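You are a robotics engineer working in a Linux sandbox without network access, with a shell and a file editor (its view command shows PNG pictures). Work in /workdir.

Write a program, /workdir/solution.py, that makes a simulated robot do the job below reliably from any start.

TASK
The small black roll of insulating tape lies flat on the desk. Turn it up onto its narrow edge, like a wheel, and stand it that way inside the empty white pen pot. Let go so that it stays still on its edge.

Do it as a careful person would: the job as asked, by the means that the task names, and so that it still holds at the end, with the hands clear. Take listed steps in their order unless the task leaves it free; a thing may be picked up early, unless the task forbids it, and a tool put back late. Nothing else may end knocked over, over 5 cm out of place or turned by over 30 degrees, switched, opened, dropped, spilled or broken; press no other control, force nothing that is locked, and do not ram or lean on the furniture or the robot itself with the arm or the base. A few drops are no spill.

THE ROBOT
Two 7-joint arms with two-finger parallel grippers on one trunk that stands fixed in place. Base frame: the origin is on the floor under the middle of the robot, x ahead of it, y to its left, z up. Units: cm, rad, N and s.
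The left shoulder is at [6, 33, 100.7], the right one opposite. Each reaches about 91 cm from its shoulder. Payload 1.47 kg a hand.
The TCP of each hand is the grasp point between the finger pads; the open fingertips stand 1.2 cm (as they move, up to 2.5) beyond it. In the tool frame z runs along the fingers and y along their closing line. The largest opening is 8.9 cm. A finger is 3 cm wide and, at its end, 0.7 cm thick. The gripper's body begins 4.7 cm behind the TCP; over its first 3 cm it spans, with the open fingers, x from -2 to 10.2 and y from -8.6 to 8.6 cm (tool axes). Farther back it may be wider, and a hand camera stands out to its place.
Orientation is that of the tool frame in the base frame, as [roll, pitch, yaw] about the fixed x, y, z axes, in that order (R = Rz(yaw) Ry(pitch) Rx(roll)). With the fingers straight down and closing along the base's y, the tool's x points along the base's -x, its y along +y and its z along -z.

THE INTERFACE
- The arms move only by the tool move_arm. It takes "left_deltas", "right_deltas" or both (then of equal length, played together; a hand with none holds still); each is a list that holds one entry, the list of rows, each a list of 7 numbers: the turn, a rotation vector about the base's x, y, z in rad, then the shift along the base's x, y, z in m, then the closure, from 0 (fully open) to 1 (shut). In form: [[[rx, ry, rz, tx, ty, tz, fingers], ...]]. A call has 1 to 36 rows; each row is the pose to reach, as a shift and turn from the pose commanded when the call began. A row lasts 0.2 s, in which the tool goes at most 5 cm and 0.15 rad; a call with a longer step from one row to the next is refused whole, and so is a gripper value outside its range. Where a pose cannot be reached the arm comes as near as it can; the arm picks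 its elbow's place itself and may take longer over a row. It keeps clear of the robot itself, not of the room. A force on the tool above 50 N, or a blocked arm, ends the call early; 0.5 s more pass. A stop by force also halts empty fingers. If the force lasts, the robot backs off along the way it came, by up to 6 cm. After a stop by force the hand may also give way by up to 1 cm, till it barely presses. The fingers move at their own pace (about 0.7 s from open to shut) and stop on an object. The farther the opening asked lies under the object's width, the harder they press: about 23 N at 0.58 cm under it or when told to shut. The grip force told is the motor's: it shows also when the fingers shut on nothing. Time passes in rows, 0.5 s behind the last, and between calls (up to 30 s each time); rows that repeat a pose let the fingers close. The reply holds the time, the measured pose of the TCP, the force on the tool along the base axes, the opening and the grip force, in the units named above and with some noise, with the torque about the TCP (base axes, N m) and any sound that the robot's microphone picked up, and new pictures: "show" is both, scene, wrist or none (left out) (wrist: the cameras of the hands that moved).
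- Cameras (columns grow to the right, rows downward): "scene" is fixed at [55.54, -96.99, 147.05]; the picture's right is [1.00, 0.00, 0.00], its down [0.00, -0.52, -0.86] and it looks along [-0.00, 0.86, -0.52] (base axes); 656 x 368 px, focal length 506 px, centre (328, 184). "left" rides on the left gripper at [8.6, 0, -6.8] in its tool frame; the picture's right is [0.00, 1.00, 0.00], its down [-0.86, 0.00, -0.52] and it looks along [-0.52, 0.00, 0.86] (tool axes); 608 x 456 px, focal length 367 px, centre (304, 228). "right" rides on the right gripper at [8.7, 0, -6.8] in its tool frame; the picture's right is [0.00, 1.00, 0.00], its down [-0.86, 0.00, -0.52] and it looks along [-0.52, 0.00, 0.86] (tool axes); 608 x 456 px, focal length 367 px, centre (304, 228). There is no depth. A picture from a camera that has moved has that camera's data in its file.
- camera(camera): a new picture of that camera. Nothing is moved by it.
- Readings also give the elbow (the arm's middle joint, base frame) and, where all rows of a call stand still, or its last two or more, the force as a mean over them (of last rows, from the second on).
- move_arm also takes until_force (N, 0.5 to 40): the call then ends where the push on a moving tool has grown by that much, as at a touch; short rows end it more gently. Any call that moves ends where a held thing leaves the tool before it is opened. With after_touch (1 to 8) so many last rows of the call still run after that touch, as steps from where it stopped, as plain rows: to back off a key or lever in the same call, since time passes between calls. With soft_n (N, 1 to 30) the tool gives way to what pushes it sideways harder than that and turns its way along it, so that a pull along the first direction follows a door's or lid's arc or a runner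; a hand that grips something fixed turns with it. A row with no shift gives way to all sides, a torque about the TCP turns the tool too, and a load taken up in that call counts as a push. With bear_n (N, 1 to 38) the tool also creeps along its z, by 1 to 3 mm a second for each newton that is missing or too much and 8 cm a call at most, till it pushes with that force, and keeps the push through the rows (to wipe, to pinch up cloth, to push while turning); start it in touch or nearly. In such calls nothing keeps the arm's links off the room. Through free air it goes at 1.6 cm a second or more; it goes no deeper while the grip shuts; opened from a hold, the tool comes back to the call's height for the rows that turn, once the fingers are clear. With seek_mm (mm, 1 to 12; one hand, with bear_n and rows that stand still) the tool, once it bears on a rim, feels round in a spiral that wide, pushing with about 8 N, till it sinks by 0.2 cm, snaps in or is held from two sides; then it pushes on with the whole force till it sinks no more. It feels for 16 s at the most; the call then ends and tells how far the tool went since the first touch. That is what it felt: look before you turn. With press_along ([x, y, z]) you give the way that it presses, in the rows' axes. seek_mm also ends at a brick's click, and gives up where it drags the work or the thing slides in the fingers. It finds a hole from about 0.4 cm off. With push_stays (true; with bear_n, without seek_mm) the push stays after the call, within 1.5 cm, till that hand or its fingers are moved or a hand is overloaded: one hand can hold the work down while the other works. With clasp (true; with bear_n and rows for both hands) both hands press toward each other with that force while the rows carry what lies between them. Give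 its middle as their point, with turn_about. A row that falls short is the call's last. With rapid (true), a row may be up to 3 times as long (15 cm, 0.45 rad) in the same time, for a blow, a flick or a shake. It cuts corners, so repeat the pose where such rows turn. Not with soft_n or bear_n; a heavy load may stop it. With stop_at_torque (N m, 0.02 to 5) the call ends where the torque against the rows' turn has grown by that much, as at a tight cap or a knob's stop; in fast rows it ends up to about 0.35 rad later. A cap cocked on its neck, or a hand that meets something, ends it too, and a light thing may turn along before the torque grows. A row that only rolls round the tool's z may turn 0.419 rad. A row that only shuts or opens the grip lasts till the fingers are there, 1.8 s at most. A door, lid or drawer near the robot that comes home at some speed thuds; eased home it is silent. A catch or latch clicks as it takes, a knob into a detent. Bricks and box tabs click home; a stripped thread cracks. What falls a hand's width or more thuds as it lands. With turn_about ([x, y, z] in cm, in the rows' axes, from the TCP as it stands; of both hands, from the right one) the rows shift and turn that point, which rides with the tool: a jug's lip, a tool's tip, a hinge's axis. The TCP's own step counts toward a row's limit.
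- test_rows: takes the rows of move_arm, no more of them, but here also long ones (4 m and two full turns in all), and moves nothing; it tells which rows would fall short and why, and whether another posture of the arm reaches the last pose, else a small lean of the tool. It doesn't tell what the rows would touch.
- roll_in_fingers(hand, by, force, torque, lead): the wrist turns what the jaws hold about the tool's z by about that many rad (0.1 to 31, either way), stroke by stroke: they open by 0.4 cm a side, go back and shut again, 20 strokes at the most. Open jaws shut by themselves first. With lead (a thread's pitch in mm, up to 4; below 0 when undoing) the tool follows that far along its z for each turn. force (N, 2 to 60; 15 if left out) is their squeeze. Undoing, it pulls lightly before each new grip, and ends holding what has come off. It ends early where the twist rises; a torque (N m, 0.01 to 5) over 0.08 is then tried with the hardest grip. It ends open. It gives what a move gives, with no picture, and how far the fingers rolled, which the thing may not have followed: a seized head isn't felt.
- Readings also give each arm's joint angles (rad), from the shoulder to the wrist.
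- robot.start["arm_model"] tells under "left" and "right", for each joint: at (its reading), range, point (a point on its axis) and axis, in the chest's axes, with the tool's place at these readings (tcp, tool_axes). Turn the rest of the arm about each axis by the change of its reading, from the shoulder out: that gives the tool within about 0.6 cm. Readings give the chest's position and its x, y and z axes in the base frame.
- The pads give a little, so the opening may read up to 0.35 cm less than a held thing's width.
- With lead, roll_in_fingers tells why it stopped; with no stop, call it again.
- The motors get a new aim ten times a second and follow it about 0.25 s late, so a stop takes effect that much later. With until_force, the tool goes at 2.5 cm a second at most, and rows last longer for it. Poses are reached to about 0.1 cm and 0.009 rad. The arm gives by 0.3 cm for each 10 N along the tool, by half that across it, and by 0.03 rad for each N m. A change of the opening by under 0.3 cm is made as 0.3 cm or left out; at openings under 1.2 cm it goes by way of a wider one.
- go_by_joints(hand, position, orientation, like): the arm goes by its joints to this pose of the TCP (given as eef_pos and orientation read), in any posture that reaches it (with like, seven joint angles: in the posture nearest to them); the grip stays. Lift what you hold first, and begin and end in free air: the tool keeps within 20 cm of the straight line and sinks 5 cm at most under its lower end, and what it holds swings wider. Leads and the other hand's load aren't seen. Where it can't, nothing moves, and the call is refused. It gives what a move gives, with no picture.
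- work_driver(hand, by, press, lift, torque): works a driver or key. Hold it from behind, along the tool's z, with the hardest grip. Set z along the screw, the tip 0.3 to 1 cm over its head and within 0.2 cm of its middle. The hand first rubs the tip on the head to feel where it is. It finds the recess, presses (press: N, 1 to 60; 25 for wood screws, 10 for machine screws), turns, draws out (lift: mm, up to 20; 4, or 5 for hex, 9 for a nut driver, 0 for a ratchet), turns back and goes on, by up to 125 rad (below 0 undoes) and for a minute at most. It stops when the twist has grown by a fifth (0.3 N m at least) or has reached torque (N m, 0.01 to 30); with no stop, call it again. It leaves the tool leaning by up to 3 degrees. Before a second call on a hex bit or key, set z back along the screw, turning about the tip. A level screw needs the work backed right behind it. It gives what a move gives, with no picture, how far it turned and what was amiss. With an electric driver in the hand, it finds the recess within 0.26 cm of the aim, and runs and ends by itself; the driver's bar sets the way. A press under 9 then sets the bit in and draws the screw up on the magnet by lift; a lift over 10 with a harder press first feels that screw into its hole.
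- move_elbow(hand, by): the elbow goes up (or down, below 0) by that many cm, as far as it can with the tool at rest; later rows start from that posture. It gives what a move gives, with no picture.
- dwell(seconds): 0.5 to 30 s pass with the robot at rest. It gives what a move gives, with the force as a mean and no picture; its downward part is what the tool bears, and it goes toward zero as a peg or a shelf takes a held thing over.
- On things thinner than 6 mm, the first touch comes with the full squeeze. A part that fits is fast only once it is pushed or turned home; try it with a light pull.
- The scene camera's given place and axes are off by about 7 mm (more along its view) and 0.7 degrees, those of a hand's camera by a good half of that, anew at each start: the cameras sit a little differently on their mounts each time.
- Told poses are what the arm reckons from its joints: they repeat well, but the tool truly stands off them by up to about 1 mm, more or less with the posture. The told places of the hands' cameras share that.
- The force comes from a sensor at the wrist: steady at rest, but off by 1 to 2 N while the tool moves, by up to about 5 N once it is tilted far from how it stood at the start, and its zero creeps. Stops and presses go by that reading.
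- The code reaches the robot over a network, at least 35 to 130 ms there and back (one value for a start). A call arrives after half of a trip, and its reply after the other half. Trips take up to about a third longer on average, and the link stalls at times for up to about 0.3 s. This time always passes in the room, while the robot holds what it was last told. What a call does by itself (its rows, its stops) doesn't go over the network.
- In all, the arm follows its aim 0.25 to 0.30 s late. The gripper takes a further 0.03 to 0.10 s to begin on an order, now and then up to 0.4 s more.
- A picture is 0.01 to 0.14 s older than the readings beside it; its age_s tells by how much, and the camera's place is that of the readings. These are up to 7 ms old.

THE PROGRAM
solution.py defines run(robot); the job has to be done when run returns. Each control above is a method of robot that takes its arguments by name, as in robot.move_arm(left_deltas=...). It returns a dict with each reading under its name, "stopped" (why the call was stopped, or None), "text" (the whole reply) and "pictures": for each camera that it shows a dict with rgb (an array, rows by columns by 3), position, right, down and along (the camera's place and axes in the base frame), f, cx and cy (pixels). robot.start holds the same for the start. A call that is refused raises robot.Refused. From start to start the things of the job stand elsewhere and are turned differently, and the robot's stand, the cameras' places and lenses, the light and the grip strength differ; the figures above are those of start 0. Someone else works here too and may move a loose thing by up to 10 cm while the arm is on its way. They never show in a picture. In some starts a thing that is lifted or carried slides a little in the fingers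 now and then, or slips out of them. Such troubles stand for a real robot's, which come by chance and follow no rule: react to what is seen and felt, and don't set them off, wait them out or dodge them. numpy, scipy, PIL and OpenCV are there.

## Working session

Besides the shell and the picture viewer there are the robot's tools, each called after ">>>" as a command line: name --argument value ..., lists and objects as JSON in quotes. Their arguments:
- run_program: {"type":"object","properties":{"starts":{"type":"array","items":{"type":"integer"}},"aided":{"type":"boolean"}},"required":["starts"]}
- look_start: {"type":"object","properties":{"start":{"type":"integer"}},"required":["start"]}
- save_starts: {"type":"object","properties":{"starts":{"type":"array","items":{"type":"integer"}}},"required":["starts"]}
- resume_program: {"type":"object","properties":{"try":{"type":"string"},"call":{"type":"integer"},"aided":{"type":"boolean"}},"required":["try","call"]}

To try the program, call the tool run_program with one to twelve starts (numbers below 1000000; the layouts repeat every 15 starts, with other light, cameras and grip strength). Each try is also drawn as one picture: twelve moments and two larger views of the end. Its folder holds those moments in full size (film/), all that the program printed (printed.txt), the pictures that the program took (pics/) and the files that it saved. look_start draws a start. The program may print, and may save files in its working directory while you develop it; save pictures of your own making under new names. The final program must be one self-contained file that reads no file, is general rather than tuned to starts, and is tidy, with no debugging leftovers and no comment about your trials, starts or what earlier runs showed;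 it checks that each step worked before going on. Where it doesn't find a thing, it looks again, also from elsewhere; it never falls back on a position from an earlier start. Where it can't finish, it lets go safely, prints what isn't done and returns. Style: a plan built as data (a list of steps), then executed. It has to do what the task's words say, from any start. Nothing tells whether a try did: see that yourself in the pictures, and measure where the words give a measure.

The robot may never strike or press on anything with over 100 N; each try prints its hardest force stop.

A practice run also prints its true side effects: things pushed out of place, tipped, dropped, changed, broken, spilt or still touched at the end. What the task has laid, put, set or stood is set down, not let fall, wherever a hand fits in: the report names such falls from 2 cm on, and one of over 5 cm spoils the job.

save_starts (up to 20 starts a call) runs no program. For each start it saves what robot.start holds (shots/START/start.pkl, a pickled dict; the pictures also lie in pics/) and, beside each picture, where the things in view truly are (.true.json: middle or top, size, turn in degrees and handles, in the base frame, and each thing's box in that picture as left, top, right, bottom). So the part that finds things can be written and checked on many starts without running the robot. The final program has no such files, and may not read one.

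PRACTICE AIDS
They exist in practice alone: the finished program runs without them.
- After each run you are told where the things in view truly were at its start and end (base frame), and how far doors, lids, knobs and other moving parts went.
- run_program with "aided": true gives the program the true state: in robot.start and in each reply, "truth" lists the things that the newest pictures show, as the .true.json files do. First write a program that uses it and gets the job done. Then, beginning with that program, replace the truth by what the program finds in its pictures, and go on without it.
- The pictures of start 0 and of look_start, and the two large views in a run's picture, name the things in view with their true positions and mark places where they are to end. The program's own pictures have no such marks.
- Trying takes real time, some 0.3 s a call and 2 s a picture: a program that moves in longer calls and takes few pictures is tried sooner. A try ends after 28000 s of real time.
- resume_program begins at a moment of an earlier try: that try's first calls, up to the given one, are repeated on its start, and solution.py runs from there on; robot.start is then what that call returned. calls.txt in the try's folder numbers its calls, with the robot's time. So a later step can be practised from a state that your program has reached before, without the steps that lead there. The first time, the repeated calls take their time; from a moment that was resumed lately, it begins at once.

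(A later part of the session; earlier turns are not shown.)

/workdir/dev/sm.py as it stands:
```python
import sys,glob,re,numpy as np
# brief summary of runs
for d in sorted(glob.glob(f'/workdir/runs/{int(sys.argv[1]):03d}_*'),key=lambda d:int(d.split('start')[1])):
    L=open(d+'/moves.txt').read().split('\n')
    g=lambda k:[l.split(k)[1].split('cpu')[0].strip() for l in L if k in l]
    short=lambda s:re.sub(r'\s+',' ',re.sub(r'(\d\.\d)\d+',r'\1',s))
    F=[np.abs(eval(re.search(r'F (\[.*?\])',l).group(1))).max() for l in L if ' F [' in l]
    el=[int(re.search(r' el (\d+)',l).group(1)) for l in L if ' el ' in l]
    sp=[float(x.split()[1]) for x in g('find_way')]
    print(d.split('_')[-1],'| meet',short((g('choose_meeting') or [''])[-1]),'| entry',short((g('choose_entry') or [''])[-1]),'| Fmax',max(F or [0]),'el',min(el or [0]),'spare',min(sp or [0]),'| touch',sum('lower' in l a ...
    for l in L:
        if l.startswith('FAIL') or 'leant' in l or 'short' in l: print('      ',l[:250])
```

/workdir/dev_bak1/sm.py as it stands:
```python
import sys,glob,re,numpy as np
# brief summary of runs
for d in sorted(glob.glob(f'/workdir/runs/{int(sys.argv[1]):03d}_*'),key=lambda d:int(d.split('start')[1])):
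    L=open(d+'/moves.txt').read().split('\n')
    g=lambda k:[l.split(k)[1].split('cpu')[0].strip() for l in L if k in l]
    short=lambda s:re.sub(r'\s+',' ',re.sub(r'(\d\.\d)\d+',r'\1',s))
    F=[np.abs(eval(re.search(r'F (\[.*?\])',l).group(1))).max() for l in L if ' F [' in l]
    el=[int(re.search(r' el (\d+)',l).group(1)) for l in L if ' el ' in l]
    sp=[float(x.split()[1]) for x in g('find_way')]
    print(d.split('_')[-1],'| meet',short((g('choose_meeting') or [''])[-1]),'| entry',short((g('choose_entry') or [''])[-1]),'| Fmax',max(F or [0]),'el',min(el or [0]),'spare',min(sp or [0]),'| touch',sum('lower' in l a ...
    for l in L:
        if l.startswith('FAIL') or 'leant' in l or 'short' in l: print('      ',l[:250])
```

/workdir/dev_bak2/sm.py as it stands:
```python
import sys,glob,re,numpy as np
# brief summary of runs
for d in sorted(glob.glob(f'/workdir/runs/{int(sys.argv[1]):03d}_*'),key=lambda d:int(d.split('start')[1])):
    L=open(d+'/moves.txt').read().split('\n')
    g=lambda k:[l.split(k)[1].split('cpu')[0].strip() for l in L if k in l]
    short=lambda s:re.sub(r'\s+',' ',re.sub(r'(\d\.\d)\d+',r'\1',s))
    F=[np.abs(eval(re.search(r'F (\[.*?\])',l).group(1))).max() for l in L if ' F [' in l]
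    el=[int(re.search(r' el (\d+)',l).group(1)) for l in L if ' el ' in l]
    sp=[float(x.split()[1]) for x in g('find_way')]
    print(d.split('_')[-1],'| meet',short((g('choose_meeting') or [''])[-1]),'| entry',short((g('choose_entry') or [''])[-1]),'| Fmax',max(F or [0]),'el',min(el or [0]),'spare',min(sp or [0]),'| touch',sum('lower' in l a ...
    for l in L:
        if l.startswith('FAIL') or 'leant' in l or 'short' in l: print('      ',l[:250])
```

>>> run_program --starts '[37,38,39,40,41,42,43,44,45,46,47,48]' --aided true

```text
start 37: the program ran to its end; ended at 119 s after 65 calls; force stops 0; side effects: none; picture: runs/020_start37/film.png
truly, at the start (base frame, cm): insulating tape middle [66.1, -0.3, 76.9], turned 174.0 degrees; pen pot top [76.7, -10.9, 76.4], turned -166.0 degrees; pen pot middle [76.7, -10.9, 80.9], turned -166.0 degrees; grey laptop lid middle [87.1, -35.6, 83.5], turned to -0.0 degrees (shut 0.0, open 100.0); grey laptop middle [88.8, -35.7, 82.7], turned -92.0 degrees; laptop stand middle [87.8, -35.6, 80.9], turned -92.0 degrees; fineliner pen middle [83.5, -1.5, 85.0], turned -109.0 degrees; fineliner pen middle [82.1, -0.3, 84.1], turned -145.0 degrees; fineliner pen middle [81.6, 1.4, 84.4], turned 179.0 degrees; fineliner pen middle [85.3, -1.4, 84.1], turned -73.0 degrees; fineliner pen middle [82.1, 3.2, 84.7], turned 143.0 degrees; laptop charging plug middle [98.1, -21.2, 88.2], turned -92.0 degrees; fineliner pen middle [86.9, -0.4, 85.0], turned -37.0 degrees; fineliner pen middle [83.6, 4.3, 85.0], turned 107.0 degrees
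truly, at the end (base frame, cm): insulating tape middle [76.5, -10.8, 79.5], turned -30.0 degrees; pen pot top [76.7, -10.9, 76.4], turned -166.0 degrees; fineliner pen middle [82.1, 3.2, 84.7], turned 143.0 degrees; grey laptop lid middle [87.1, -35.6, 83.5], turned to -0.0 degrees (shut 0.0, open 100.0); fineliner pen middle [83.6, 4.3, 85.0], turned 107.0 degrees; fineliner pen middle [81.6, 1.4, 84.4], turned 179.0 degrees; grey laptop middle [88.8, -35.7, 82.7], turned -92.0 degrees; fineliner pen middle [85.4, 4.1, 84.1], turned 71.0 degrees; pen pot middle [76.7, -10.9, 80.9], turned -166.0 degrees; fineliner pen middle [82.1, -0.3, 84.1], turned -145.0 degrees; headset middle [88.1, 22.9, 78.1], turned -80.0 degrees; fineliner pen middle [83.5, -1.5, 85.0], turned -109.0 degrees; fineliner pen middle [86.9, 3.1, 84.4], turned 35.0 degrees; laptop stand middle [87.8, -35.6, 80.9], turned -92.0 degrees; fineliner pen middle [87.5, 1.3, 84.7], turned -1.0 degrees; fineliner pen middle [85.3, -1.4, 84.1], turned -73.0 degrees
truly, parts that move: grey laptop lid turns from 0 (shut) to 100 (open) degrees: -0 at the start, -0 to -0 on the way, -0 at the end
Done: the roll stands on its edge in the pot.

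start 38: the program ran to its end; ended at 176 s after 102 calls; force stops 0; side effects: none; picture: runs/020_start38/film.png
truly, at the start (base frame, cm): insulating tape middle [71.8, 6.3, 76.9], turned -130.0 degrees; pen pot top [73.3, 18.8, 76.4], turned 148.0 degrees; pen pot middle [73.3, 18.8, 80.9], turned 148.0 degrees; keyboard number pad zero key middle [82.1, 49.1, 77.8], slid to -0.0 (shut 0.0, open 0.2); keyboard number pad three key middle [84.0, 46.3, 77.8], slid to -0.0 (shut 0.0, open 0.2); keyboard number pad two key middle [84.0, 48.2, 77.8], slid to -0.0 (shut 0.0, open 0.2); keyboard forward arrow key middle [82.0, 52.8, 77.8], slid to -0.0 (shut 0.0, open 0.2); fineliner pen middle [87.1, 9.7, 84.1], turned -145.0 degrees; fineliner pen middle [86.6, 11.4, 84.4], turned 179.0 degrees; fineliner pen middle [88.5, 8.5, 85.0], turned -109.0 degrees; keyboard number pad one key middle [84.0, 50.1, 77.8], slid to -0.0 (shut 0.0, open 0.2); keyboard down arrow key middle [82.0, 54.7, 77.8], slid to -0.0 (shut 0.0, open 0.2); keyboard number pad six key middle [85.9, 46.4, 77.8], slid to -0.0 (shut 0.0, open 0.2)
truly, at the end (base frame, cm): insulating tape middle [73.3, 18.7, 79.4], turned -180.0 degrees; pen pot middle [73.3, 18.8, 80.9], turned 148.0 degrees; grey laptop lid middle [92.1, -25.6, 83.5], turned to -0.0 degrees (shut 0.0, open 100.0); fineliner pen middle [87.1, 13.2, 84.7], turned 143.0 degrees; fineliner pen middle [88.6, 14.3, 85.0], turned 107.0 degrees; fineliner pen middle [86.6, 11.4, 84.4], turned 179.0 degrees; grey laptop middle [93.8, -25.7, 82.7], turned -92.0 degrees; headset middle [93.1, 32.9, 78.1], turned -80.0 degrees; fineliner pen middle [87.1, 9.7, 84.1], turned -145.0 degrees; fineliner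 pen middle [90.4, 14.1, 84.1], turned 71.0 degrees; fineliner pen middle [88.5, 8.5, 85.0], turned -109.0 degrees; fineliner pen middle [91.9, 13.1, 84.4], turned 35.0 degrees; laptop stand middle [92.8, -25.6, 80.9], turned -92.0 degrees; fineliner pen middle [92.5, 11.3, 84.7], turned -1.0 degrees; fineliner pen middle [90.3, 8.6, 84.1], turned -73.0 degrees; fineliner pen middle [91.9, 9.6, 85.0], turned -37.0 degrees
truly, parts that move: keyboard number pad zero key slides from 0 (shut) to 2 (open) mm: -0 at the start, -0 to -0 on the way, -0 at the end; keyboard number pad three key slides from 0 (shut) to 2 (open) mm: -0 at the start, -0 to -0 on the way, -0 at the end; keyboard number pad two key slides from 0 (shut) to 2 (open) mm: -0 at the start, -0 to -0 on the way, -0 at the end; keyboard forward arrow key slides from 0 (shut) to 2 (open) mm: -0 at the start, -0 to -0 on the way, -0 at the end; keyboard number pad one key slides from 0 (shut) to 2 (open) mm: -0 at the start, -0 to -0 on the way, -0 at the end; keyboard down arrow key slides from 0 (shut) to 2 (open) mm: -0 at the start, -0 to -0 on the way, -0 at the end; keyboard number pad six key slides from 0 (shut) to 2 (open) mm: -0 at the start, -0 to -0 on the way, -0 at the end; grey laptop lid turns from 0 (shut) to 100 (open) degrees: -0 at the start, -0 to -0 on the way, -0 at the end
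Could not pick the roll up: the right hand was stopped: stopped in row 7 (right hand): the held thing left the tool; the commanded pose is now the measured one.
Done: the roll stands on its edge in the pot.

start 39: the program ran to its end; ended at 108 s after 61 calls; force stops 0; side effects: none; picture: runs/020_start39/film.png
truly, at the start (base frame, cm): insulating tape middle [78.9, -5.1, 76.9], turned 93.0 degrees; pen pot top [75.2, 5.1, 76.4], turned -22.0 degrees; pen pot middle [75.2, 5.1, 80.9], turned -22.0 degrees; fineliner pen middle [92.1, 13.2, 84.7], turned 143.0 degrees; fineliner pen middle [91.6, 11.4, 84.4], turned 179.0 degrees; fineliner pen middle [93.6, 14.3, 85.0], turned 107.0 degrees; fineliner pen middle [92.1, 9.7, 84.1], turned -145.0 degrees; fineliner pen middle [93.5, 8.5, 85.0], turned -109.0 degrees; fineliner pen middle [95.4, 14.1, 84.1], turned 71.0 degrees; fineliner pen middle [96.9, 13.1, 84.4], turned 35.0 degrees; fineliner pen middle [95.3, 8.6, 84.1], turned -73.0 degrees; pen cup middle [94.5, 11.4, 80.7], turned -90.0 degrees; fineliner pen middle [96.9, 9.6, 85.0], turned -37.0 degrees; fineliner pen middle [97.5, 11.3, 84.7], turned -1.0 degrees; headset middle [98.1, 32.9, 78.1], turned -80.0 degrees; keyboard number pad zero key middle [87.1, 49.1, 77.8], slid to -0.0 (shut 0.0, open 0.2)
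truly, at the end (base frame, cm): insulating tape middle [75.4, 5.0, 79.5], turned 160.0 degrees; pen pot top [75.2, 5.1, 76.4], turned -22.0 degrees; pen pot middle [75.2, 5.1, 80.9], turned -22.0 degrees; fineliner pen middle [92.1, 13.2, 84.7], turned 143.0 degrees; fineliner pen middle [91.6, 11.4, 84.4], turned 179.0 degrees; fineliner pen middle [93.6, 14.3, 85.0], turned 107.0 degrees; fineliner pen middle [92.1, 9.7, 84.1], turned -145.0 degrees; grey laptop lid middle [97.1, -25.6, 83.5], turned to -0.0 degrees (shut 0.0, open 100.0); fineliner pen middle [95.4, 14.1, 84.1], turned 71.0 degrees; fineliner pen middle [93.5, 8.5, 85.0], turned -109.0 degrees; fineliner pen middle [96.9, 13.1, 84.4], turned 35.0 degrees; fineliner pen middle [95.3, 8.6, 84.1], turned -73.0 degrees; grey laptop middle [98.8, -25.7, 82.7], turned -92.0 degrees; fineliner pen middle [97.5, 11.3, 84.7], turned -1.0 degrees; fineliner pen middle [96.9, 9.6, 85.0], turned -37.0 degrees; pen cup middle [94.5, 11.4, 80.7], turned -90.0 degrees
truly, parts that move: keyboard number pad zero key slides from 0 (shut) to 2 (open) mm: -0 at the start, -0 to -0 on the way, -0 at the end; grey laptop lid turns from 0 (shut) to 100 (open) degrees: -0 at the start, -0 to -0 on the way, -0 at the end
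Done: the roll stands on its edge in the pot.

start 40: the program ran to its end; ended at 201 s after 105 calls; force stops 0; side effects: none; picture: runs/020_start40/film.png
truly, at the start (base frame, cm): insulating tape middle [63.9, -10.8, 76.9], turned -39.0 degrees; pen pot top [77.7, 12.8, 76.4], turned 127.0 degrees; pen pot middle [77.7, 12.8, 80.9], turned 127.0 degrees; grey laptop lid middle [92.1, -25.6, 83.5], turned to -0.0 degrees (shut 0.0, open 100.0); grey laptop middle [93.8, -25.7, 82.7], turned -92.0 degrees; laptop stand middle [92.8, -25.6, 80.9], turned -92.0 degrees; mouse pad middle [77.8, -57.8, 76.2], turned -98.0 degrees; fineliner pen middle [87.1, 13.2, 84.7], turned 143.0 degrees; fineliner pen middle [86.6, 11.4, 84.4], turned 179.0 degrees; fineliner pen middle [88.6, 14.3, 85.0], turned 107.0 degrees; fineliner pen middle [87.1, 9.8, 84.1], turned -145.0 degrees
truly, at the end (base frame, cm): insulating tape middle [77.3, 12.6, 79.5], turned 20.0 degrees; pen pot middle [77.7, 12.8, 80.9], turned 127.0 degrees; fineliner pen middle [87.1, 13.2, 84.7], turned 143.0 degrees; fineliner pen middle [86.6, 11.4, 84.4], turned 179.0 degrees; fineliner pen middle [88.6, 14.3, 85.0], turned 107.0 degrees; fineliner pen middle [87.1, 9.8, 84.1], turned -145.0 degrees; fineliner pen middle [88.5, 8.6, 85.0], turned -109.0 degrees; fineliner pen middle [90.4, 14.1, 84.1], turned 71.0 degrees; grey laptop lid middle [92.1, -25.6, 83.5], turned to -0.0 degrees (shut 0.0, open 100.0); fineliner pen middle [91.9, 13.1, 84.4], turned 35.0 degrees; fineliner pen middle [90.3, 8.7, 84.1], turned -73.0 degrees; fineliner pen middle [92.5, 11.4, 84.7], turned -1.0 degrees; fineliner pen middle [91.9, 9.6, 85.0], turned -37.0 degrees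; grey laptop middle [93.8, -25.7, 82.7], turned -92.0 degrees; pen cup middle [89.5, 11.4, 80.7], turned -90.0 degrees; headset middle [93.1, 33.0, 78.1], turned -80.0 degrees
truly, parts that move: grey laptop lid turns from 0 (shut) to 100 (open) degrees: -0 at the start, -0 to -0 on the way, -0 at the end; keyboard number pad three key slides from 0 (shut) to 2 (open) mm: -0 at the start, -0 to -0 on the way, -0 at the end; keyboard number pad zero key slides from 0 (shut) to 2 (open) mm: -0 at the start, -0 to -0 on the way, -0 at the end
Could not pick the roll up: the roll is no longer under the hand.
Done: the roll stands on its edge in the pot.

start 41: the program ran to its end; ended at 120 s after 71 calls; force stops 0; side effects: none; picture: runs/020_start41/film.png
truly, at the start (base frame, cm): insulating tape middle [73.8, -7.4, 76.9], turned 99.0 degrees; pen pot top [63.8, 16.6, 76.4], turned 3.0 degrees; pen pot middle [63.8, 16.6, 80.9], turned 3.0 degrees; fineliner pen middle [82.1, 8.2, 84.7], turned 143.0 degrees; fineliner pen middle [81.6, 6.4, 84.4], turned 179.0 degrees; fineliner pen middle [83.6, 9.3, 85.0], turned 107.0 degrees; fineliner pen middle [82.1, 4.7, 84.1], turned -145.0 degrees
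truly, at the end (base frame, cm): insulating tape middle [63.8, 16.6, 79.5], turned 170.0 degrees; pen pot top [63.8, 16.6, 76.4], turned 3.0 degrees; pen pot middle [63.8, 16.6, 80.9], turned 3.0 degrees; keyboard number pad zero key middle [77.1, 44.1, 77.8], slid to -0.0 (shut 0.0, open 0.2); keyboard number pad three key middle [79.0, 41.3, 77.8], slid to -0.0 (shut 0.0, open 0.2); keyboard number pad two key middle [79.0, 43.2, 77.8], slid to -0.0 (shut 0.0, open 0.2); keyboard number pad six key middle [80.9, 41.4, 77.8], slid to -0.0 (shut 0.0, open 0.2); keyboard number pad one key middle [79.0, 45.1, 77.8], slid to -0.0 (shut 0.0, open 0.2); keyboard forward arrow key middle [77.0, 47.8, 77.8], slid to -0.0 (shut 0.0, open 0.2); grey laptop lid middle [87.1, -30.6, 83.5], turned to -0.0 degrees (shut 0.0, open 100.0); keyboard number pad five key middle [80.9, 43.3, 77.8], slid to -0.0 (shut 0.0, open 0.2); keyboard plus key middle [82.9, 39.5, 77.8], slid to -0.0 (shut 0.0, open 0.2); keyboard number pad nine key middle [82.8, 41.4, 77.8], slid to -0.0 (shut 0.0, open 0.2); keyboard number pad four key middle [80.9, 45.2, 77.8], slid to -0.0 (shut 0.0, open 0.2); headset middle [88.1, 27.9, 78.1], turned -80.0 degrees; keyboard number pad eight key middle [82.8, 43.3, 77.8], slid to -0.0 (shut 0.0, open 0.2)
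truly, parts that move: keyboard number pad three key slides from 0 (shut) to 2 (open) mm: -0 at the start, -0 to -0 on the way, -0 at the end; grey laptop lid turns from 0 (shut) to 100 (open) degrees: -0 at the start, -0 to -0 on the way, -0 at the end; keyboard number pad zero key slides from 0 (shut) to 2 (open) mm: -0 at the start, -0 to -0 on the way, -0 at the end; keyboard number pad two key slides from 0 (shut) to 2 (open) mm: -0 at the start, -0 to -0 on the way, -0 at the end; keyboard number pad six key slides from 0 (shut) to 2 (open) mm: -0 at the start, -0 to -0 on the way, -0 at the end; keyboard number pad one key slides from 0 (shut) to 2 (open) mm: -0 at the start, -0 to -0 on the way, -0 at the end; keyboard forward arrow key slides from 0 (shut) to 2 (open) mm: -0 at the start, -0 to -0 on the way, -0 at the end; keyboard plus key slides from 0 (shut) to 2 (open) mm: -0 at the start, -0 to -0 on the way, -0 at the end
Done: the roll stands on its edge in the pot.

start 42: the program ran to its end; ended at 112 s after 62 calls; force stops 0; side effects: none; picture: runs/020_start42/film.png
truly, at the start (base frame, cm): insulating tape middle [64.2, -14.2, 76.9], turned -62.0 degrees; pen pot top [70.9, 6.4, 76.4], turned 9.0 degrees; pen pot middle [70.9, 6.4, 80.9], turned 9.0 degrees
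truly, at the end (base frame, cm): insulating tape middle [70.6, 6.4, 79.4], turned -20.0 degrees; pen pot middle [70.9, 6.4, 80.9], turned 9.0 degrees; fineliner pen middle [87.1, 8.2, 84.7], turned 143.0 degrees; fineliner pen middle [86.6, 6.4, 84.4], turned 179.0 degrees; fineliner pen middle [88.6, 9.3, 85.0], turned 107.0 degrees; fineliner pen middle [87.1, 4.7, 84.1], turned -145.0 degrees; grey laptop lid middle [92.1, -30.6, 83.5], turned to -0.0 degrees (shut 0.0, open 100.0); fineliner pen middle [90.4, 9.1, 84.1], turned 71.0 degrees; fineliner pen middle [88.5, 3.5, 85.0], turned -109.0 degrees; fineliner pen middle [91.9, 8.1, 84.4], turned 35.0 degrees; keyboard number pad three key middle [84.0, 41.3, 77.8], slid to -0.0 (shut 0.0, open 0.2); keyboard number pad zero key middle [82.1, 44.1, 77.8], slid to -0.0 (shut 0.0, open 0.2); headset middle [93.1, 27.9, 78.1], turned -80.0 degrees; fineliner pen middle [90.3, 3.6, 84.1], turned -73.0 degrees; keyboard number pad two key middle [84.0, 43.2, 77.8], slid to -0.0 (shut 0.0, open 0.2); fineliner pen middle [92.5, 6.3, 84.7], turned -1.0 degrees
truly, parts that move: grey laptop lid turns from 0 (shut) to 100 (open) degrees: -0 at the start, -0 to -0 on the way, -0 at the end; keyboard number pad three key slides from 0 (shut) to 2 (open) mm: -0 at the start, -0 to -0 on the way, -0 at the end; keyboard number pad zero key slides from 0 (shut) to 2 (open) mm: -0 at the start, -0 to -0 on the way, -0 at the end; keyboard number pad two key slides from 0 (shut) to 2 (open) mm: -0 at the start, -0 to -0 on the way, -0 at the end; keyboard number pad six key slides from 0 (shut) to 2 (open) mm: -0 at the start, -0 to -0 on the way, -0 at the end; keyboard plus key slides from 0 (shut) to 2 (open) mm: -0 at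 the start, -0 to -0 on the way, -0 at the end; keyboard number pad one key slides from 0 (shut) to 2 (open) mm: -0 at the start, -0 to -0 on the way, -0 at the end; keyboard number pad five key slides from 0 (shut) to 2 (open) mm: -0 at the start, -0 to -0 on the way, -0 at the end
Done: the roll stands on its edge in the pot.

start 43: the program ran to its end; ended at 237 s after 124 calls; force stops 0; side effects: none; picture: runs/020_start43/film.png
truly, at the start (base frame, cm): insulating tape middle [79.4, 1.2, 76.9], turned -127.0 degrees; pen pot top [67.6, 4.8, 76.4], turned -107.0 degrees; pen pot middle [67.6, 4.8, 80.9], turned -107.0 degrees; grey laptop lid middle [87.1, -25.6, 83.5], turned to -0.0 degrees (shut 0.0, open 100.0); grey laptop middle [88.8, -25.7, 82.7], turned -92.0 degrees; fineliner pen middle [81.6, 11.4, 84.4], turned 179.0 degrees; fineliner pen middle [82.1, 13.2, 84.7], turned 143.0 degrees
truly, at the end (base frame, cm): insulating tape middle [67.9, 4.7, 79.5], turned 160.0 degrees; pen pot middle [67.6, 4.8, 80.9], turned -107.0 degrees; fineliner pen middle [82.1, 13.2, 84.7], turned 143.0 degrees; fineliner pen middle [81.6, 11.4, 84.4], turned 179.0 degrees; fineliner pen middle [83.6, 14.3, 85.0], turned 107.0 degrees; fineliner pen middle [82.1, 9.8, 84.1], turned -145.0 degrees; fineliner pen middle [85.4, 14.1, 84.1], turned 71.0 degrees; fineliner pen middle [83.5, 8.6, 85.0], turned -109.0 degrees; grey laptop lid middle [87.1, -25.6, 83.5], turned to -0.0 degrees (shut 0.0, open 100.0); fineliner pen middle [86.9, 13.1, 84.4], turned 35.0 degrees; fineliner pen middle [85.3, 8.7, 84.1], turned -73.0 degrees; fineliner pen middle [87.5, 11.4, 84.7], turned -1.0 degrees; fineliner pen middle [86.9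, 9.6, 85.0], turned -37.0 degrees; grey laptop middle [88.8, -25.7, 82.7], turned -92.0 degrees; pen cup middle [84.5, 11.4, 80.7], turned -90.0 degrees; headset middle [88.1, 33.0, 78.1], turned -80.0 degrees
truly, parts that move: grey laptop lid turns from 0 (shut) to 100 (open) degrees: -0 at the start, -0 to -0 on the way, -0 at the end; keyboard number pad three key slides from 0 (shut) to 2 (open) mm: -0 at the start, -0 to -0 on the way, -0 at the end; keyboard plus key slides from 0 (shut) to 2 (open) mm: -0 at the start, -0 to -0 on the way, -0 at the end; keyboard number pad six key slides from 0 (shut) to 2 (open) mm: -0 at the start, -0 to -0 on the way, -0 at the end; keyboard number pad two key slides from 0 (shut) to 2 (open) mm: -0 at the start, -0 to -0 on the way, -0 at the end; keyboard number pad zero key slides from 0 (shut) to 2 (open) mm: -0 at the start, -0 to -0 on the way, -0 at the end; keyboard minus key slides from 0 (shut) to 2 (open) mm: -0 at the start, -0 to -0 on the way, -0 at the end
Could not pick the roll up: the roll is no longer under the hand.
Done: the roll stands on its edge in the pot.

start 44: the program ran to its end; ended at 171 s after 94 calls; force stops 0; side effects: none; picture: runs/020_start44/film.png
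truly, at the start (base frame, cm): insulating tape middle [63.5, -17.9, 76.9], turned -167.0 degrees; pen pot top [62.6, 8.5, 76.4], turned -10.0 degrees; pen pot middle [62.6, 8.5, 80.9], turned -10.0 degrees
truly, at the end (base frame, cm): insulating tape middle [62.9, 8.3, 79.5], turned 160.0 degrees; pen pot top [62.6, 8.5, 76.4], turned -10.0 degrees; pen pot middle [62.6, 8.5, 80.9], turned -10.0 degrees; fineliner pen middle [87.1, 3.2, 84.7], turned 143.0 degrees; fineliner pen middle [86.6, 1.4, 84.4], turned 179.0 degrees; fineliner pen middle [88.6, 4.3, 85.0], turned 107.0 degrees; keyboard number pad zero key middle [82.1, 39.1, 77.8], slid to -0.0 (shut 0.0, open 0.2); keyboard number pad three key middle [84.0, 36.3, 77.8], slid to -0.0 (shut 0.0, open 0.2); grey laptop lid middle [92.1, -35.6, 83.5], turned to -0.0 degrees (shut 0.0, open 100.0); fineliner pen middle [87.1, -0.3, 84.1], turned -145.0 degrees; keyboard number pad two key middle [84.0, 38.2, 77.8], slid to -0.0 (shut 0.0, open 0.2); keyboard number pad six key middle [85.9, 36.4, 77.8], slid to -0.0 (shut 0.0, open 0.2); keyboard forward arrow key middle [82.0, 42.8, 77.8], slid to -0.0 (shut 0.0, open 0.2); keyboard number pad one key middle [84.0, 40.1, 77.8], slid to -0.0 (shut 0.0, open 0.2); fineliner pen middle [90.4, 4.1, 84.1], turned 71.0 degrees
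truly, parts that move: grey laptop lid turns from 0 (shut) to 100 (open) degrees: -0 at the start, -0 to -0 on the way, -0 at the end; keyboard number pad three key slides from 0 (shut) to 2 (open) mm: -0 at the start, -0 to -0 on the way, -0 at the end; keyboard number pad zero key slides from 0 (shut) to 2 (open) mm: -0 at the start, -0 to -0 on the way, -0 at the end; keyboard number pad two key slides from 0 (shut) to 2 (open) mm: -0 at the start, -0 to -0 on the way, -0 at the end; keyboard number pad six key slides from 0 (shut) to 2 (open) mm: -0 at the start, -0 to -0 on the way, -0 at the end; keyboard number pad one key slides from 0 (shut) to 2 (open) mm: -0 at the start, -0 to -0 on the way, -0 at the end; keyboard forward arrow key slides from 0 (shut) to 2 (open) mm: -0 at the start, -0 to -0 on the way, -0 at the end; keyboard number pad five key slides from 0 (shut) to 2 (open) mm: -0 at the start, -0 to -0 on the way, -0 at the end
Could not pick the roll up: the roll is no longer under the hand.
Done: the roll stands on its edge in the pot.

start 45: the program ran to its end; ended at 168 s after 95 calls; force stops 0; side effects: none; picture: runs/020_start45/film.png
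truly, at the start (base frame, cm): insulating tape middle [65.0, -20.9, 76.9], turned 104.0 degrees; pen pot top [72.9, 14.1, 76.4], turned 39.0 degrees; pen pot middle [72.9, 14.1, 80.9], turned 39.0 degrees; keyboard number pad three key middle [79.0, 36.3, 77.8], slid to -0.0 (shut 0.0, open 0.2); keyboard number pad zero key middle [77.1, 39.1, 77.8], slid to -0.0 (shut 0.0, open 0.2); keyboard number pad two key middle [79.0, 38.2, 77.8], slid to -0.0 (shut 0.0, open 0.2); keyboard number pad six key middle [80.9, 36.4, 77.8], slid to -0.0 (shut 0.0, open 0.2); fineliner pen middle [82.1, 3.2, 84.7], turned 143.0 degrees; keyboard number pad one key middle [79.0, 40.1, 77.8], slid to -0.0 (shut 0.0, open 0.2); fineliner pen middle [83.6, 4.3, 85.0], turned 107.0 degrees; keyboard plus key middle [82.9, 34.5, 77.8], slid to -0.0 (shut 0.0, open 0.2); headset middle [88.1, 22.9, 78.1], turned -80.0 degrees; keyboard number pad five key middle [80.9, 38.3, 77.8], slid to -0.0 (shut 0.0, open 0.2); keyboard forward arrow key middle [77.0, 42.8, 77.8], slid to -0.0 (shut 0.0, open 0.2); fineliner pen middle [81.6, 1.4, 84.4], turned 179.0 degrees; keyboard number pad nine key middle [82.8, 36.4, 77.8], slid to -0.0 (shut 0.0, open 0.2)
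truly, at the end (base frame, cm): insulating tape middle [73.0, 14.1, 79.4], turned -158.0 degrees; pen pot top [72.9, 14.1, 76.4], turned 39.0 degrees; pen pot middle [72.9, 14.1, 80.9], turned 39.0 degrees; fineliner pen middle [82.1, 3.2, 84.7], turned 143.0 degrees; fineliner pen middle [83.6, 4.3, 85.0], turned 107.0 degrees; fineliner pen middle [81.6, 1.4, 84.4], turned 179.0 degrees; grey laptop lid middle [87.1, -35.6, 83.5], turned to -0.0 degrees (shut 0.0, open 100.0); keyboard number pad three key middle [79.0, 36.3, 77.8], slid to -0.0 (shut 0.0, open 0.2); fineliner pen middle [82.1, -0.3, 84.1], turned -145.0 degrees; keyboard number pad zero key middle [77.1, 39.1, 77.8], slid to -0.0 (shut 0.0, open 0.2); fineliner pen middle [85.4, 4.1, 84.1], turned 71.0 degrees; keyboard number pad two key middle [79.0, 38.2, 77.8], slid to -0.0 (shut 0.0, open 0.2); grey laptop middle [88.8, -35.7, 82.7], turned -92.0 degrees; headset middle [88.1, 22.9, 78.1], turned -80.0 degrees; keyboard number pad six key middle [80.9, 36.4, 77.8], slid to -0.0 (shut 0.0, open 0.2); fineliner pen middle [83.5, -1.5, 85.0], turned -109.0 degrees
truly, parts that move: keyboard number pad three key slides from 0 (shut) to 2 (open) mm: -0 at the start, -0 to -0 on the way, -0 at the end; keyboard number pad zero key slides from 0 (shut) to 2 (open) mm: -0 at the start, -0 to -0 on the way, -0 at the end; keyboard number pad two key slides from 0 (shut) to 2 (open) mm: -0 at the start, -0 to -0 on the way, -0 at the end; keyboard number pad six key slides from 0 (shut) to 2 (open) mm: -0 at the start, -0 to -0 on the way, -0 at the end; keyboard number pad one key slides from 0 (shut) to 2 (open) mm: -0 at the start, -0 to -0 on the way, -0 at the end; keyboard plus key slides from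 0 (shut) to 2 (open) mm: -0 at the start, -0 to -0 on the way, -0 at the end; keyboard number pad five key slides from 0 (shut) to 2 (open) mm: -0 at the start, -0 to -0 on the way, -0 at the end; keyboard forward arrow key slides from 0 (shut) to 2 (open) mm: -0 at the start, -0 to -0 on the way, -0 at the end
Could not pick the roll up: the roll is no longer under the hand.
Done: the roll stands on its edge in the pot.

start 46: the program ran to its end; ended at 485 s after 267 calls; force stops 0; side effects: none; picture: runs/020_start46/film.png
truly, at the start (base frame, cm): insulating tape middle [62.6, -17.7, 76.9], turned 38.0 degrees; pen pot top [62.5, 11.9, 76.4], turned 70.0 degrees; pen pot middle [62.5, 11.9, 80.9], turned 70.0 degrees; grey laptop lid middle [87.1, -35.6, 83.5], turned to -0.0 degrees (shut 0.0, open 100.0); grey laptop middle [88.8, -35.7, 82.7], turned -92.0 degrees
truly, at the end (base frame, cm): insulating tape middle [62.4, 12.0, 79.4], turned -20.0 degrees; pen pot top [62.5, 11.9, 76.4], turned 70.0 degrees; pen pot middle [62.5, 11.9, 80.9], turned 70.0 degrees; keyboard number pad zero key middle [77.1, 39.1, 77.8], slid to -0.0 (shut 0.0, open 0.2); keyboard number pad three key middle [79.0, 36.3, 77.8], slid to -0.0 (shut 0.0, open 0.2); keyboard forward arrow key middle [77.0, 42.8, 77.8], slid to -0.0 (shut 0.0, open 0.2); keyboard number pad two key middle [79.0, 38.2, 77.8], slid to -0.0 (shut 0.0, open 0.2); keyboard number pad one key middle [79.0, 40.1, 77.8], slid to -0.0 (shut 0.0, open 0.2); keyboard down arrow key middle [77.0, 44.7, 77.8], slid to -0.0 (shut 0.0, open 0.2); keyboard number pad six key middle [80.9, 36.4, 77.8], slid to -0.0 (shut 0.0, open 0.2); keyboard back arrow key middle [77.0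, 46.6, 77.8], slid to -0.0 (shut 0.0, open 0.2); keyboard number pad five key middle [80.9, 38.3, 77.8], slid to -0.0 (shut 0.0, open 0.2); keyboard number pad four key middle [80.9, 40.2, 77.8], slid to -0.0 (shut 0.0, open 0.2); keyboard up arrow key middle [78.9, 44.7, 77.8], slid to -0.0 (shut 0.0, open 0.2); keyboard plus key middle [82.9, 34.5, 77.8], slid to -0.0 (shut 0.0, open 0.2); keyboard number pad nine key middle [82.8, 36.4, 77.8], slid to -0.0 (shut 0.0, open 0.2)
truly, parts that move: grey laptop lid turns from 0 (shut) to 100 (open) degrees: -0 at the start, -0 to -0 on the way, -0 at the end; keyboard number pad three key slides from 0 (shut) to 2 (open) mm: -0 at the start, -0 to -0 on the way, -0 at the end; keyboard number pad zero key slides from 0 (shut) to 2 (open) mm: -0 at the start, -0 to -0 on the way, -0 at the end; keyboard number pad two key slides from 0 (shut) to 2 (open) mm: -0 at the start, -0 to -0 on the way, -0 at the end; keyboard number pad six key slides from 0 (shut) to 2 (open) mm: -0 at the start, -0 to -0 on the way, -0 at the end; keyboard number pad one key slides from 0 (shut) to 2 (open) mm: -0 at the start, -0 to -0 on the way, -0 at the end; keyboard plus key slides from 0 (shut) to 2 (open) mm: -0 at the start, -0 to -0 on the way, -0 at the end; keyboard number pad five key slides from 0 (shut) to 2 (open) mm: -0 at the start, -0 to -0 on the way, -0 at the end
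Could not pick the roll up: the roll has moved.
Could not make way and look at the pot: the right hand was stopped: stopped in row 7 (left hand): the held thing left the tool; the commanded pose is now the measured one.
Could not pick the roll up: the right hand was stopped: stopped in row 7 (right hand): the held thing left the tool; the commanded pose is now the measured one.
Could not make way and look at the pot: the right hand was stopped: stopped in row 7 (left hand): the held thing left the tool; the commanded pose is now the measured one.
Could not pick the roll up: the right hand was stopped: stopped in row 8 (right hand): the held thing left the tool; the commanded pose is now the measured one.
Done: the roll stands on its edge in the pot.

start 47: the program ran to its end; ended at 120 s after 63 calls; force stops 0; side effects: none; picture: runs/020_start47/film.png
truly, at the start (base frame, cm): insulating tape middle [61.7, -11.1, 76.9], turned 54.0 degrees; pen pot top [58.7, -0.3, 76.4], turned -19.0 degrees; pen pot middle [58.7, -0.3, 80.9], turned -19.0 degrees; fineliner pen middle [81.6, 6.4, 84.4], turned 179.0 degrees; fineliner pen middle [82.1, 8.2, 84.7], turned 143.0 degrees; fineliner pen middle [82.1, 4.7, 84.1], turned -145.0 degrees; fineliner pen middle [83.6, 9.3, 85.0], turned 107.0 degrees; fineliner pen middle [83.5, 3.5, 85.0], turned -109.0 degrees; fineliner pen middle [85.3, 3.6, 84.1], turned -73.0 degrees
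truly, at the end (base frame, cm): insulating tape middle [58.5, -0.3, 79.4], turned -20.0 degrees; pen pot middle [58.7, -0.3, 80.9], turned -19.0 degrees; grey laptop lid middle [87.1, -30.6, 83.5], turned to -0.0 degrees (shut 0.0, open 100.0)
truly, parts that move: grey laptop lid turns from 0 (shut) to 100 (open) degrees: -0 at the start, -0 to -0 on the way, -0 at the end; keyboard number pad zero key slides from 0 (shut) to 2 (open) mm: -0 at the start, -0 to -0 on the way, -0 at the end; keyboard forward arrow key slides from 0 (shut) to 2 (open) mm: -0 at the start, -0 to -0 on the way, -0 at the end
Done: the roll stands on its edge in the pot.

start 48: the program ran to its end; ended at 112 s after 65 calls; force stops 0; side effects: none; picture: runs/020_start48/film.png
truly, at the start (base frame, cm): insulating tape middle [79.4, -1.9, 76.9], turned 138.0 degrees; pen pot top [64.7, -6.0, 76.4], turned -90.0 degrees; pen pot middle [64.7, -6.0, 80.9], turned -90.0 degrees
truly, at the end (base frame, cm): insulating tape middle [64.7, -6.0, 79.4], turned 20.0 degrees; pen pot top [64.7, -6.0, 76.4], turned -90.0 degrees; fineliner pen middle [87.1, 13.2, 84.7], turned 143.0 degrees; fineliner pen middle [86.6, 11.4, 84.4], turned 179.0 degrees; fineliner pen middle [88.6, 14.3, 85.0], turned 107.0 degrees; pen pot middle [64.7, -6.0, 80.9], turned -90.0 degrees; fineliner pen middle [87.1, 9.7, 84.1], turned -145.0 degrees; fineliner pen middle [88.5, 8.5, 85.0], turned -109.0 degrees; fineliner pen middle [90.4, 14.1, 84.1], turned 71.0 degrees; grey laptop lid middle [92.1, -25.6, 83.5], turned to -0.0 degrees (shut 0.0, open 100.0); fineliner pen middle [91.9, 13.1, 84.4], turned 35.0 degrees; fineliner pen middle [90.3, 8.6, 84.1], turned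 -73.0 degrees; fineliner pen middle [91.9, 9.6, 85.0], turned -37.0 degrees; fineliner pen middle [92.5, 11.3, 84.7], turned -1.0 degrees; pen cup middle [89.5, 11.4, 80.7], turned -90.0 degrees; grey laptop middle [93.8, -25.7, 82.7], turned -92.0 degrees
truly, parts that move: grey laptop lid turns from 0 (shut) to 100 (open) degrees: -0 at the start, -0 to -0 on the way, -0 at the end
Done: the roll stands on its edge in the pot.
```

```bash
cd /workdir; python dev/sm.py 20 | grep -v FAIL | sed -E 's/\| meet.*\| entry/entry/' | cut -c1-200; for s in 40 43 44 45 46; do echo == $s; grep -E "find_roll \[[0-9]+, [0-9]+, [0-9]+, " runs/020_start$s/moves.txt | cut -c1-110; done; for d in runs/020_*; do echo $d $(grep "carry [lr] t" $d/moves.txt | sed -E 's/.* el [0-9]+ //' | tr '\n' ' '); done
```

```text
start37 entry 6.2 [ 77.0 -11.2 84.2] head 150 lean -24 | Fmax 3.4 el 114 spare 0.5 | touch 1 | None: [] | patch [ 76.2, -10.8]), 6.1, 2.1)
start38 entry 9.2 [73.3 18.7 83.8] head 0 lean 3 | Fmax 1.0 el 108 spare 0.7 | touch 1 | None: [] | patch [73.3, 18.7]), 6.6, 2.0)
start39 entry 8.5 [75.7 5.1 84.2] head -20 lean 18 | Fmax 1.7 el 111 spare 0.5 | touch 1 | None: [] | patch [75.4, 4.9]), 6.1, 2.1)
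start40 entry 7.3 [78.0 12.7 84.2 ] head -160 lean -21 | Fmax 5.4 el 114 spare 0.5 | touch 1 | None: ['roll9'] | patch [77.3, 12.5 ]), 6.1, 2.1)
start41 entry 9.7 [63.8 16.6 84.5] head -10 lean 0 | Fmax 1.8 el 115 spare 0.5 | touch 1 | None: [] | patch [63.9, 16.5]), 6.5, 2.1)
start42 entry 9.1 [70.9 6.2 84. ] head -20 lean 9 | Fmax 1.8 el 116 spare 0.5 | touch 1 | None: [] | patch [70.5, 6.3]), 6.1, 2.1)
start43 entry 9.4 [67.6 5.1 83.9] head -20 lean 3 | Fmax 1.3 el 110 spare 0.8 | touch 1 | None: ['roll15'] | patch [67.9, 4.6]), 6.2, 2.1)
start44 entry 9.6 [62.5 8.6 83.8] head -20 lean 0 | Fmax 5.8 el 112 spare 0.9 | touch 1 | None: ['roll9'] | patch [62.8, 8.2]), 6.1, 2.1)
start45 entry 8.9 [72.9 14. 83.9] head 20 lean 6 | Fmax 1.8 el 115 spare 0.6 | touch 1 | None: ['roll9'] | patch [73.0, 14.1]), 6.4, 2.1)
start46 entry 9.6 [62.7 12. 83.9] head -20 lean 0 | Fmax 2.4 el 116 spare 0.7 | touch 1 | None: [] | patch [62.5 , 11.9]), 6.6, 2.1)
start47 entry 9.6 [58.6 -0.2 83.9 ] head -20 lean 0 | Fmax 1.0 el 108 spare 0.8 | touch 1 | None: [] | patch [58.5, -0.3]), 6.3, 2.1)
start48 entry 9.6 [64.5 -5.8 83.8] head 20 lean 0 | Fmax 2.1 el 107 spare 0.9 | touch 1 | None: [] | patch [64.8, -6.0]), 6.6, 2.1)
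== 40
  * find_roll [3, 4, 5, 6] [ 63.94 -10.95  76.9 ] [-0. -0.  1.] ERR [ 0.04 -0.15  0.  ] cpu 0.1
  * find_roll [10, 11, 12, 13] [ 69.24 -18.    77.14] [0. 0. 1.] ERR [-0.06 -0.1   0.24] cpu 0.3
== 43
  * find_roll [3, 4, 5, 6] [79.52  1.27 77.18] [ 0. -0.  1.] ERR [0.12 0.07 0.28] cpu 0.1
  * find_roll [9, 10, 11, 12] [70.25 -8.09 77.12] [-0. -0.  1.] ERR [0.15 0.01 0.22] cpu 0.4
  * find_roll [16, 17, 18, 19] [64.99 -7.63 76.99] [ 0. -0.  1.] ERR [0.19 0.07 0.09] cpu 0.7
== 44
  * find_roll [3, 4, 5, 6] [ 63.65 -18.02  77.14] [ 0. -0.  1.] ERR [ 0.15 -0.12  0.24] cpu 0.1
  * find_roll [10, 11, 12, 13] [ 64.42 -27.01  77.35] [ 0. -0.  1.] ERR [ 0.02 -0.11  0.45] cpu 0.6
== 45
  * find_roll [3, 4, 5, 6] [ 64.87 -20.91  76.91] [ 0. -0.  1.] ERR [-0.13 -0.01  0.01] cpu 0.1
  * find_roll [10, 11, 12, 13] [ 58.71 -26.76  76.88] [-0. -0.  1.] ERR [-0.09 -0.06 -0.02] cpu 0.3
== 46
  * find_roll [3, 4, 5, 6] [ 62.68 -17.79  77.06] [ 0. -0.  1.] ERR [ 0.08 -0.09  0.16] cpu 0.2
  * find_roll [10, 11, 12, 13] [ 66.75 -10.43  77.12] [-0. -0.  1.] ERR [ 0.05 -0.13  0.22] cpu 0.5
  * find_roll [22, 23, 24, 25] [62.85 -4.   77.08] [ 0. -0.  1.] ERR [ 0.15 -0.1   0.18] cpu 1.0
  * find_roll [29, 30, 31, 32] [61.16 -4.23 77.1 ] [-0. -0.  1.] ERR [ 0.06 -0.03  0.2 ] cpu 0.9
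  * find_roll [41, 42, 43, 44] [62.85 -3.58 76.92] [-0. -0.  1.] ERR [ 0.15 -0.08 -0.08] cpu 0.9
  * find_roll [48, 49, 50, 51] [63.31 -3.31 77.06] [-0. -0.  1.] ERR [ 0.11 -0.01  0.16] cpu 0.9
runs/020_start37 [65.6 -2.1 91.2] 56 [70.6 -7.3 89.9] 92 [ 76.8 -11.1 90.6] 90
runs/020_start38 [73.4 13.6 90.8] 52 [73.4 19.7 90.9] 90 [73.4 18.6 90.9] 90
runs/020_start39 [73.4 -0.3 90.9] 51 [74.2 2.5 90.8] 70 [75.4 5.3 91. ] 90
runs/020_start40 [75.6 18.4 90.9] 50 [76.4 18.9 90.2] 81 [78. 18.6 90.4] 107 [79.4 17.1 91.1] 114 [80. 14.9 91.7] 101 [79.2 12.9 91.6] 81 [78.2 12.1 91.2] 75 [77.7 12.6 90.9] 90
runs/020_start41 [62.7 10.8 90.9] 50 [63.8 16.7 90.2] 90 [63.8 16.6 90.9] 90
runs/020_start42 [66.8 -4.2 91.6] 40 [68.7 0.7 91. ] 50 [69.5 3.5 90.8] 69 [70.8 6.3 90.9] 89
runs/020_start43 [65.6 -0.5 91. ] 51 [67.7 5.1 91. ] 90
runs/020_start44 [60.5 3. 90.9] 60 [62.5 8.8 90.9] 90
runs/020_start45 [74.9 8.3 90.9] 50 [73.5 10.9 90.6] 68 [72.9 13.8 90.9] 89
runs/020_start46 [60.6 6.5 90.9] 128 [62.7 12.2 90.9] 89
runs/020_start47 [60.7 5.2 90.9] 50 [59.1 2. 90.6] 68 [58.6 -0.3 90.8] 89
runs/020_start48 [62.6 -0.3 90.9] 51 [63.3 -2.8 90.7] 69 [64.6 -5.8 91. ] 91
```

```bash
cd /workdir; for s in 40 37; do echo == $s; grep -E "choose_entry|choose_meeting|find_held|carry [lr] t" runs/020_start$s/moves.txt | sed -E 's/cpu .*//; s/err \[[^]]*\] //' | cut -c1-170 | tail -16; done; grep -E "F \[[^]]*[45]\.[0-9]" runs/020_start44/moves.txt | cut -c1-200
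```

```text
== 40
  * choose_entry 7.3 [78.13 12.74 84.29] head -170 lean -21 
  * choose_meeting 6.0 [65.6   3.92 85.06] head 70 lean 55 | 6.0 [66.9   9.01 86.15] head -172 lean -15 
  * choose_entry 7.3 [78.13 12.74 84.29] head -170 lean -21 
  * find_held [19, 20] [-0.38  0.    1.67]->[-0.38  0.    1.67] [ 0.43  0.   -0.9 ]->[ 0.43  0.   -0.9 ] 
  * find_held [21] [2.01 0.   4.27]->[2.04 0.1  4.34] [0. 1. 0.]->[-0.  1.  0.] 
  * choose_entry 7.3 [78.13 12.63 84.35] head -170 lean -21 
  * choose_entry 7.3 [78.05 12.74 84.2 ] head -160 lean -21 
    carry l t 134.4 [76.02 21.35 94.45] 0.005 w 1.92 F [0.4, 0.6, -3.9] q [0.3, 0.6, -0.3, 1.4, 1.1, 1.0, 2.7] el 121 [75.6 18.4 90.9] 50 
    carry l t 137.5 [76.35 20.05 94.7 ] 0.008 w 1.92 F [0.0, 0.5, -3.5] q [0.3, 0.7, -0.3, 1.3, 0.9, 1.0, 1.9] el 120 [76.4 18.9 90.2] 81 
    carry l t 140.5 [76.65 18.75 94.79] 0.006 w 1.92 F [0.2, 0.4, -3.0] q [0.2, 0.7, -0.3, 1.2, 0.7, 1.0, 1.2] el 119 [78.  18.6 90.4] 107 
    carry l t 143.6 [76.86 17.62 94.93] 0.006 w 1.92 F [-0.1, 0.1, -2.3] q [0.2, 0.8, -0.2, 1.1, 0.5, 1.1, 0.4] el 118 [79.4 17.1 91.1] 114 
    carry l t 146.4 [77.22 16.46 95.07] 0.007 w 1.92 F [0.6, 0.2, -1.8] q [0.2, 0.8, -0.1, 1.0, 0.3, 1.1, -0.2] el 118 [80.  14.9 91.7] 101 
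    carry l t 149.2 [77.46 15.21 95.25] 0.002 w 1.92 F [0.3, 0.2, -0.9] q [0.3, 0.8, -0.1, 1.0, 0.1, 1.1, -0.9] el 117 [79.2 12.9 91.6] 81 
    carry l t 152.0 [77.78 13.91 95.43] 0.006 w 1.92 F [0.8, 0.1, -1.1] q [0.3, 0.8, 0.0, 0.9, -0.1, 1.1, -1.6] el 117 [78.2 12.1 91.2] 75 
    carry l t 154.8 [78.03 12.71 95.53] 0.011 w 1.92 F [0.8, -0.1, -0.8] q [0.3, 0.9, 0.1, 0.9, -0.3, 1.1, -2.3] el 116 [77.7 12.6 90.9] 90 
  * find_held [23, 24] [2.04 0.1  4.34]->[ 1.95 -0.03  4.24] [-0.  1.  0.]->[ 0.  1. -0.] 
== 37
  * choose_entry 6.3 [ 76.96 -11.15  84.18] head 150 lean -24 
  * choose_entry 6.3 [ 76.96 -11.15  84.18] head 150 lean -24 
  * choose_entry -inf [ 77.02 -10.94  84.18] head -180 lean -24 
  * find_held [10] [-0.42  0.    1.71]->[-0.43 -0.    1.72] [ 0.42  0.   -0.91]->[ 0.42 -0.   -0.91] 
  * choose_entry 6.3 [ 77.   -11.06  84.21] head 150 lean -24 
  * choose_meeting 6.3 [63.4   6.09 89.18] head -110 lean 55 | 6.3 [62.14  0.91 90.23] head 12 lean -17 
  * choose_entry 6.3 [ 77.   -11.06  84.21] head 150 lean -24 
  * find_held [12, 13] [-0.43 -0.    1.72]->[-0.64  0.    2.05] [ 0.42 -0.   -0.91]->[ 0.42 -0.   -0.91] 
  * find_held [14] [2.33 0.   4.23]->[2.32 0.04 4.19] [0. 1. 0.]->[-0.  1.  0.] 
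  * choose_entry 6.3 [ 76.98 -11.1   84.19] head 150 lean -24 
  * choose_entry 6.2 [ 77.02 -11.21  84.23] head 150 lean -24 
    carry r t 68.9 [65.06 -5.89 93.99] 0.008 w 1.92 F [0.0, -0.2, -0.5] q [0.2, 0.8, 0.1, 1.1, 0.6, 1.5, -0.7] el 117 [65.6 -2.1 91.2] 56 
    carry r t 72.3 [71.07 -9.84 93.87] 0.007 w 1.92 F [-0.3, -0.2, 0.3] q [0.3, 0.8, 0.0, 0.9, 0.1, 1.4, -1.5] el 116 [70.6 -7.3 89.9] 92 
    carry r t 75.7 [ 77.01 -11.23  95.59] 0.004 w 1.88 F [0.0, -0.4, 0.5] q [0.4, 0.8, -0.0, 1.0, -0.3, 1.1, -2.1] el 116 [ 76.8 -11.1  90.6] 90 
  * find_held [16, 17] [2.32 0.04 4.19]->[ 2.31 -0.02  4.48] [-0.  1.  0.]->[-0.  1.  0.] 
    survey l t 52.9 [ 51.72  12.3  103.99] err [-0.05  0.    0.04] 0.004 w 8.89 F [-4.0, -1.1, -1.2] q [0.4, -0.3, 0.2, 2.3, -0.6, 0.6, 0.8] el 130 [ 64.4 -26.9  76.9] 0 
    survey l t 54.8 [ 49.03   9.28 103.86] err [-0.02  0.1  -0.1 ] 0.004 w 8.89 F [-5.8, -1.5, -1.3] q [0.2, -0.4, 0.3, 2.5, -0.9, 0.4, 1.4] el 130 [ 64.4 -26.9  76.9] 0 
```

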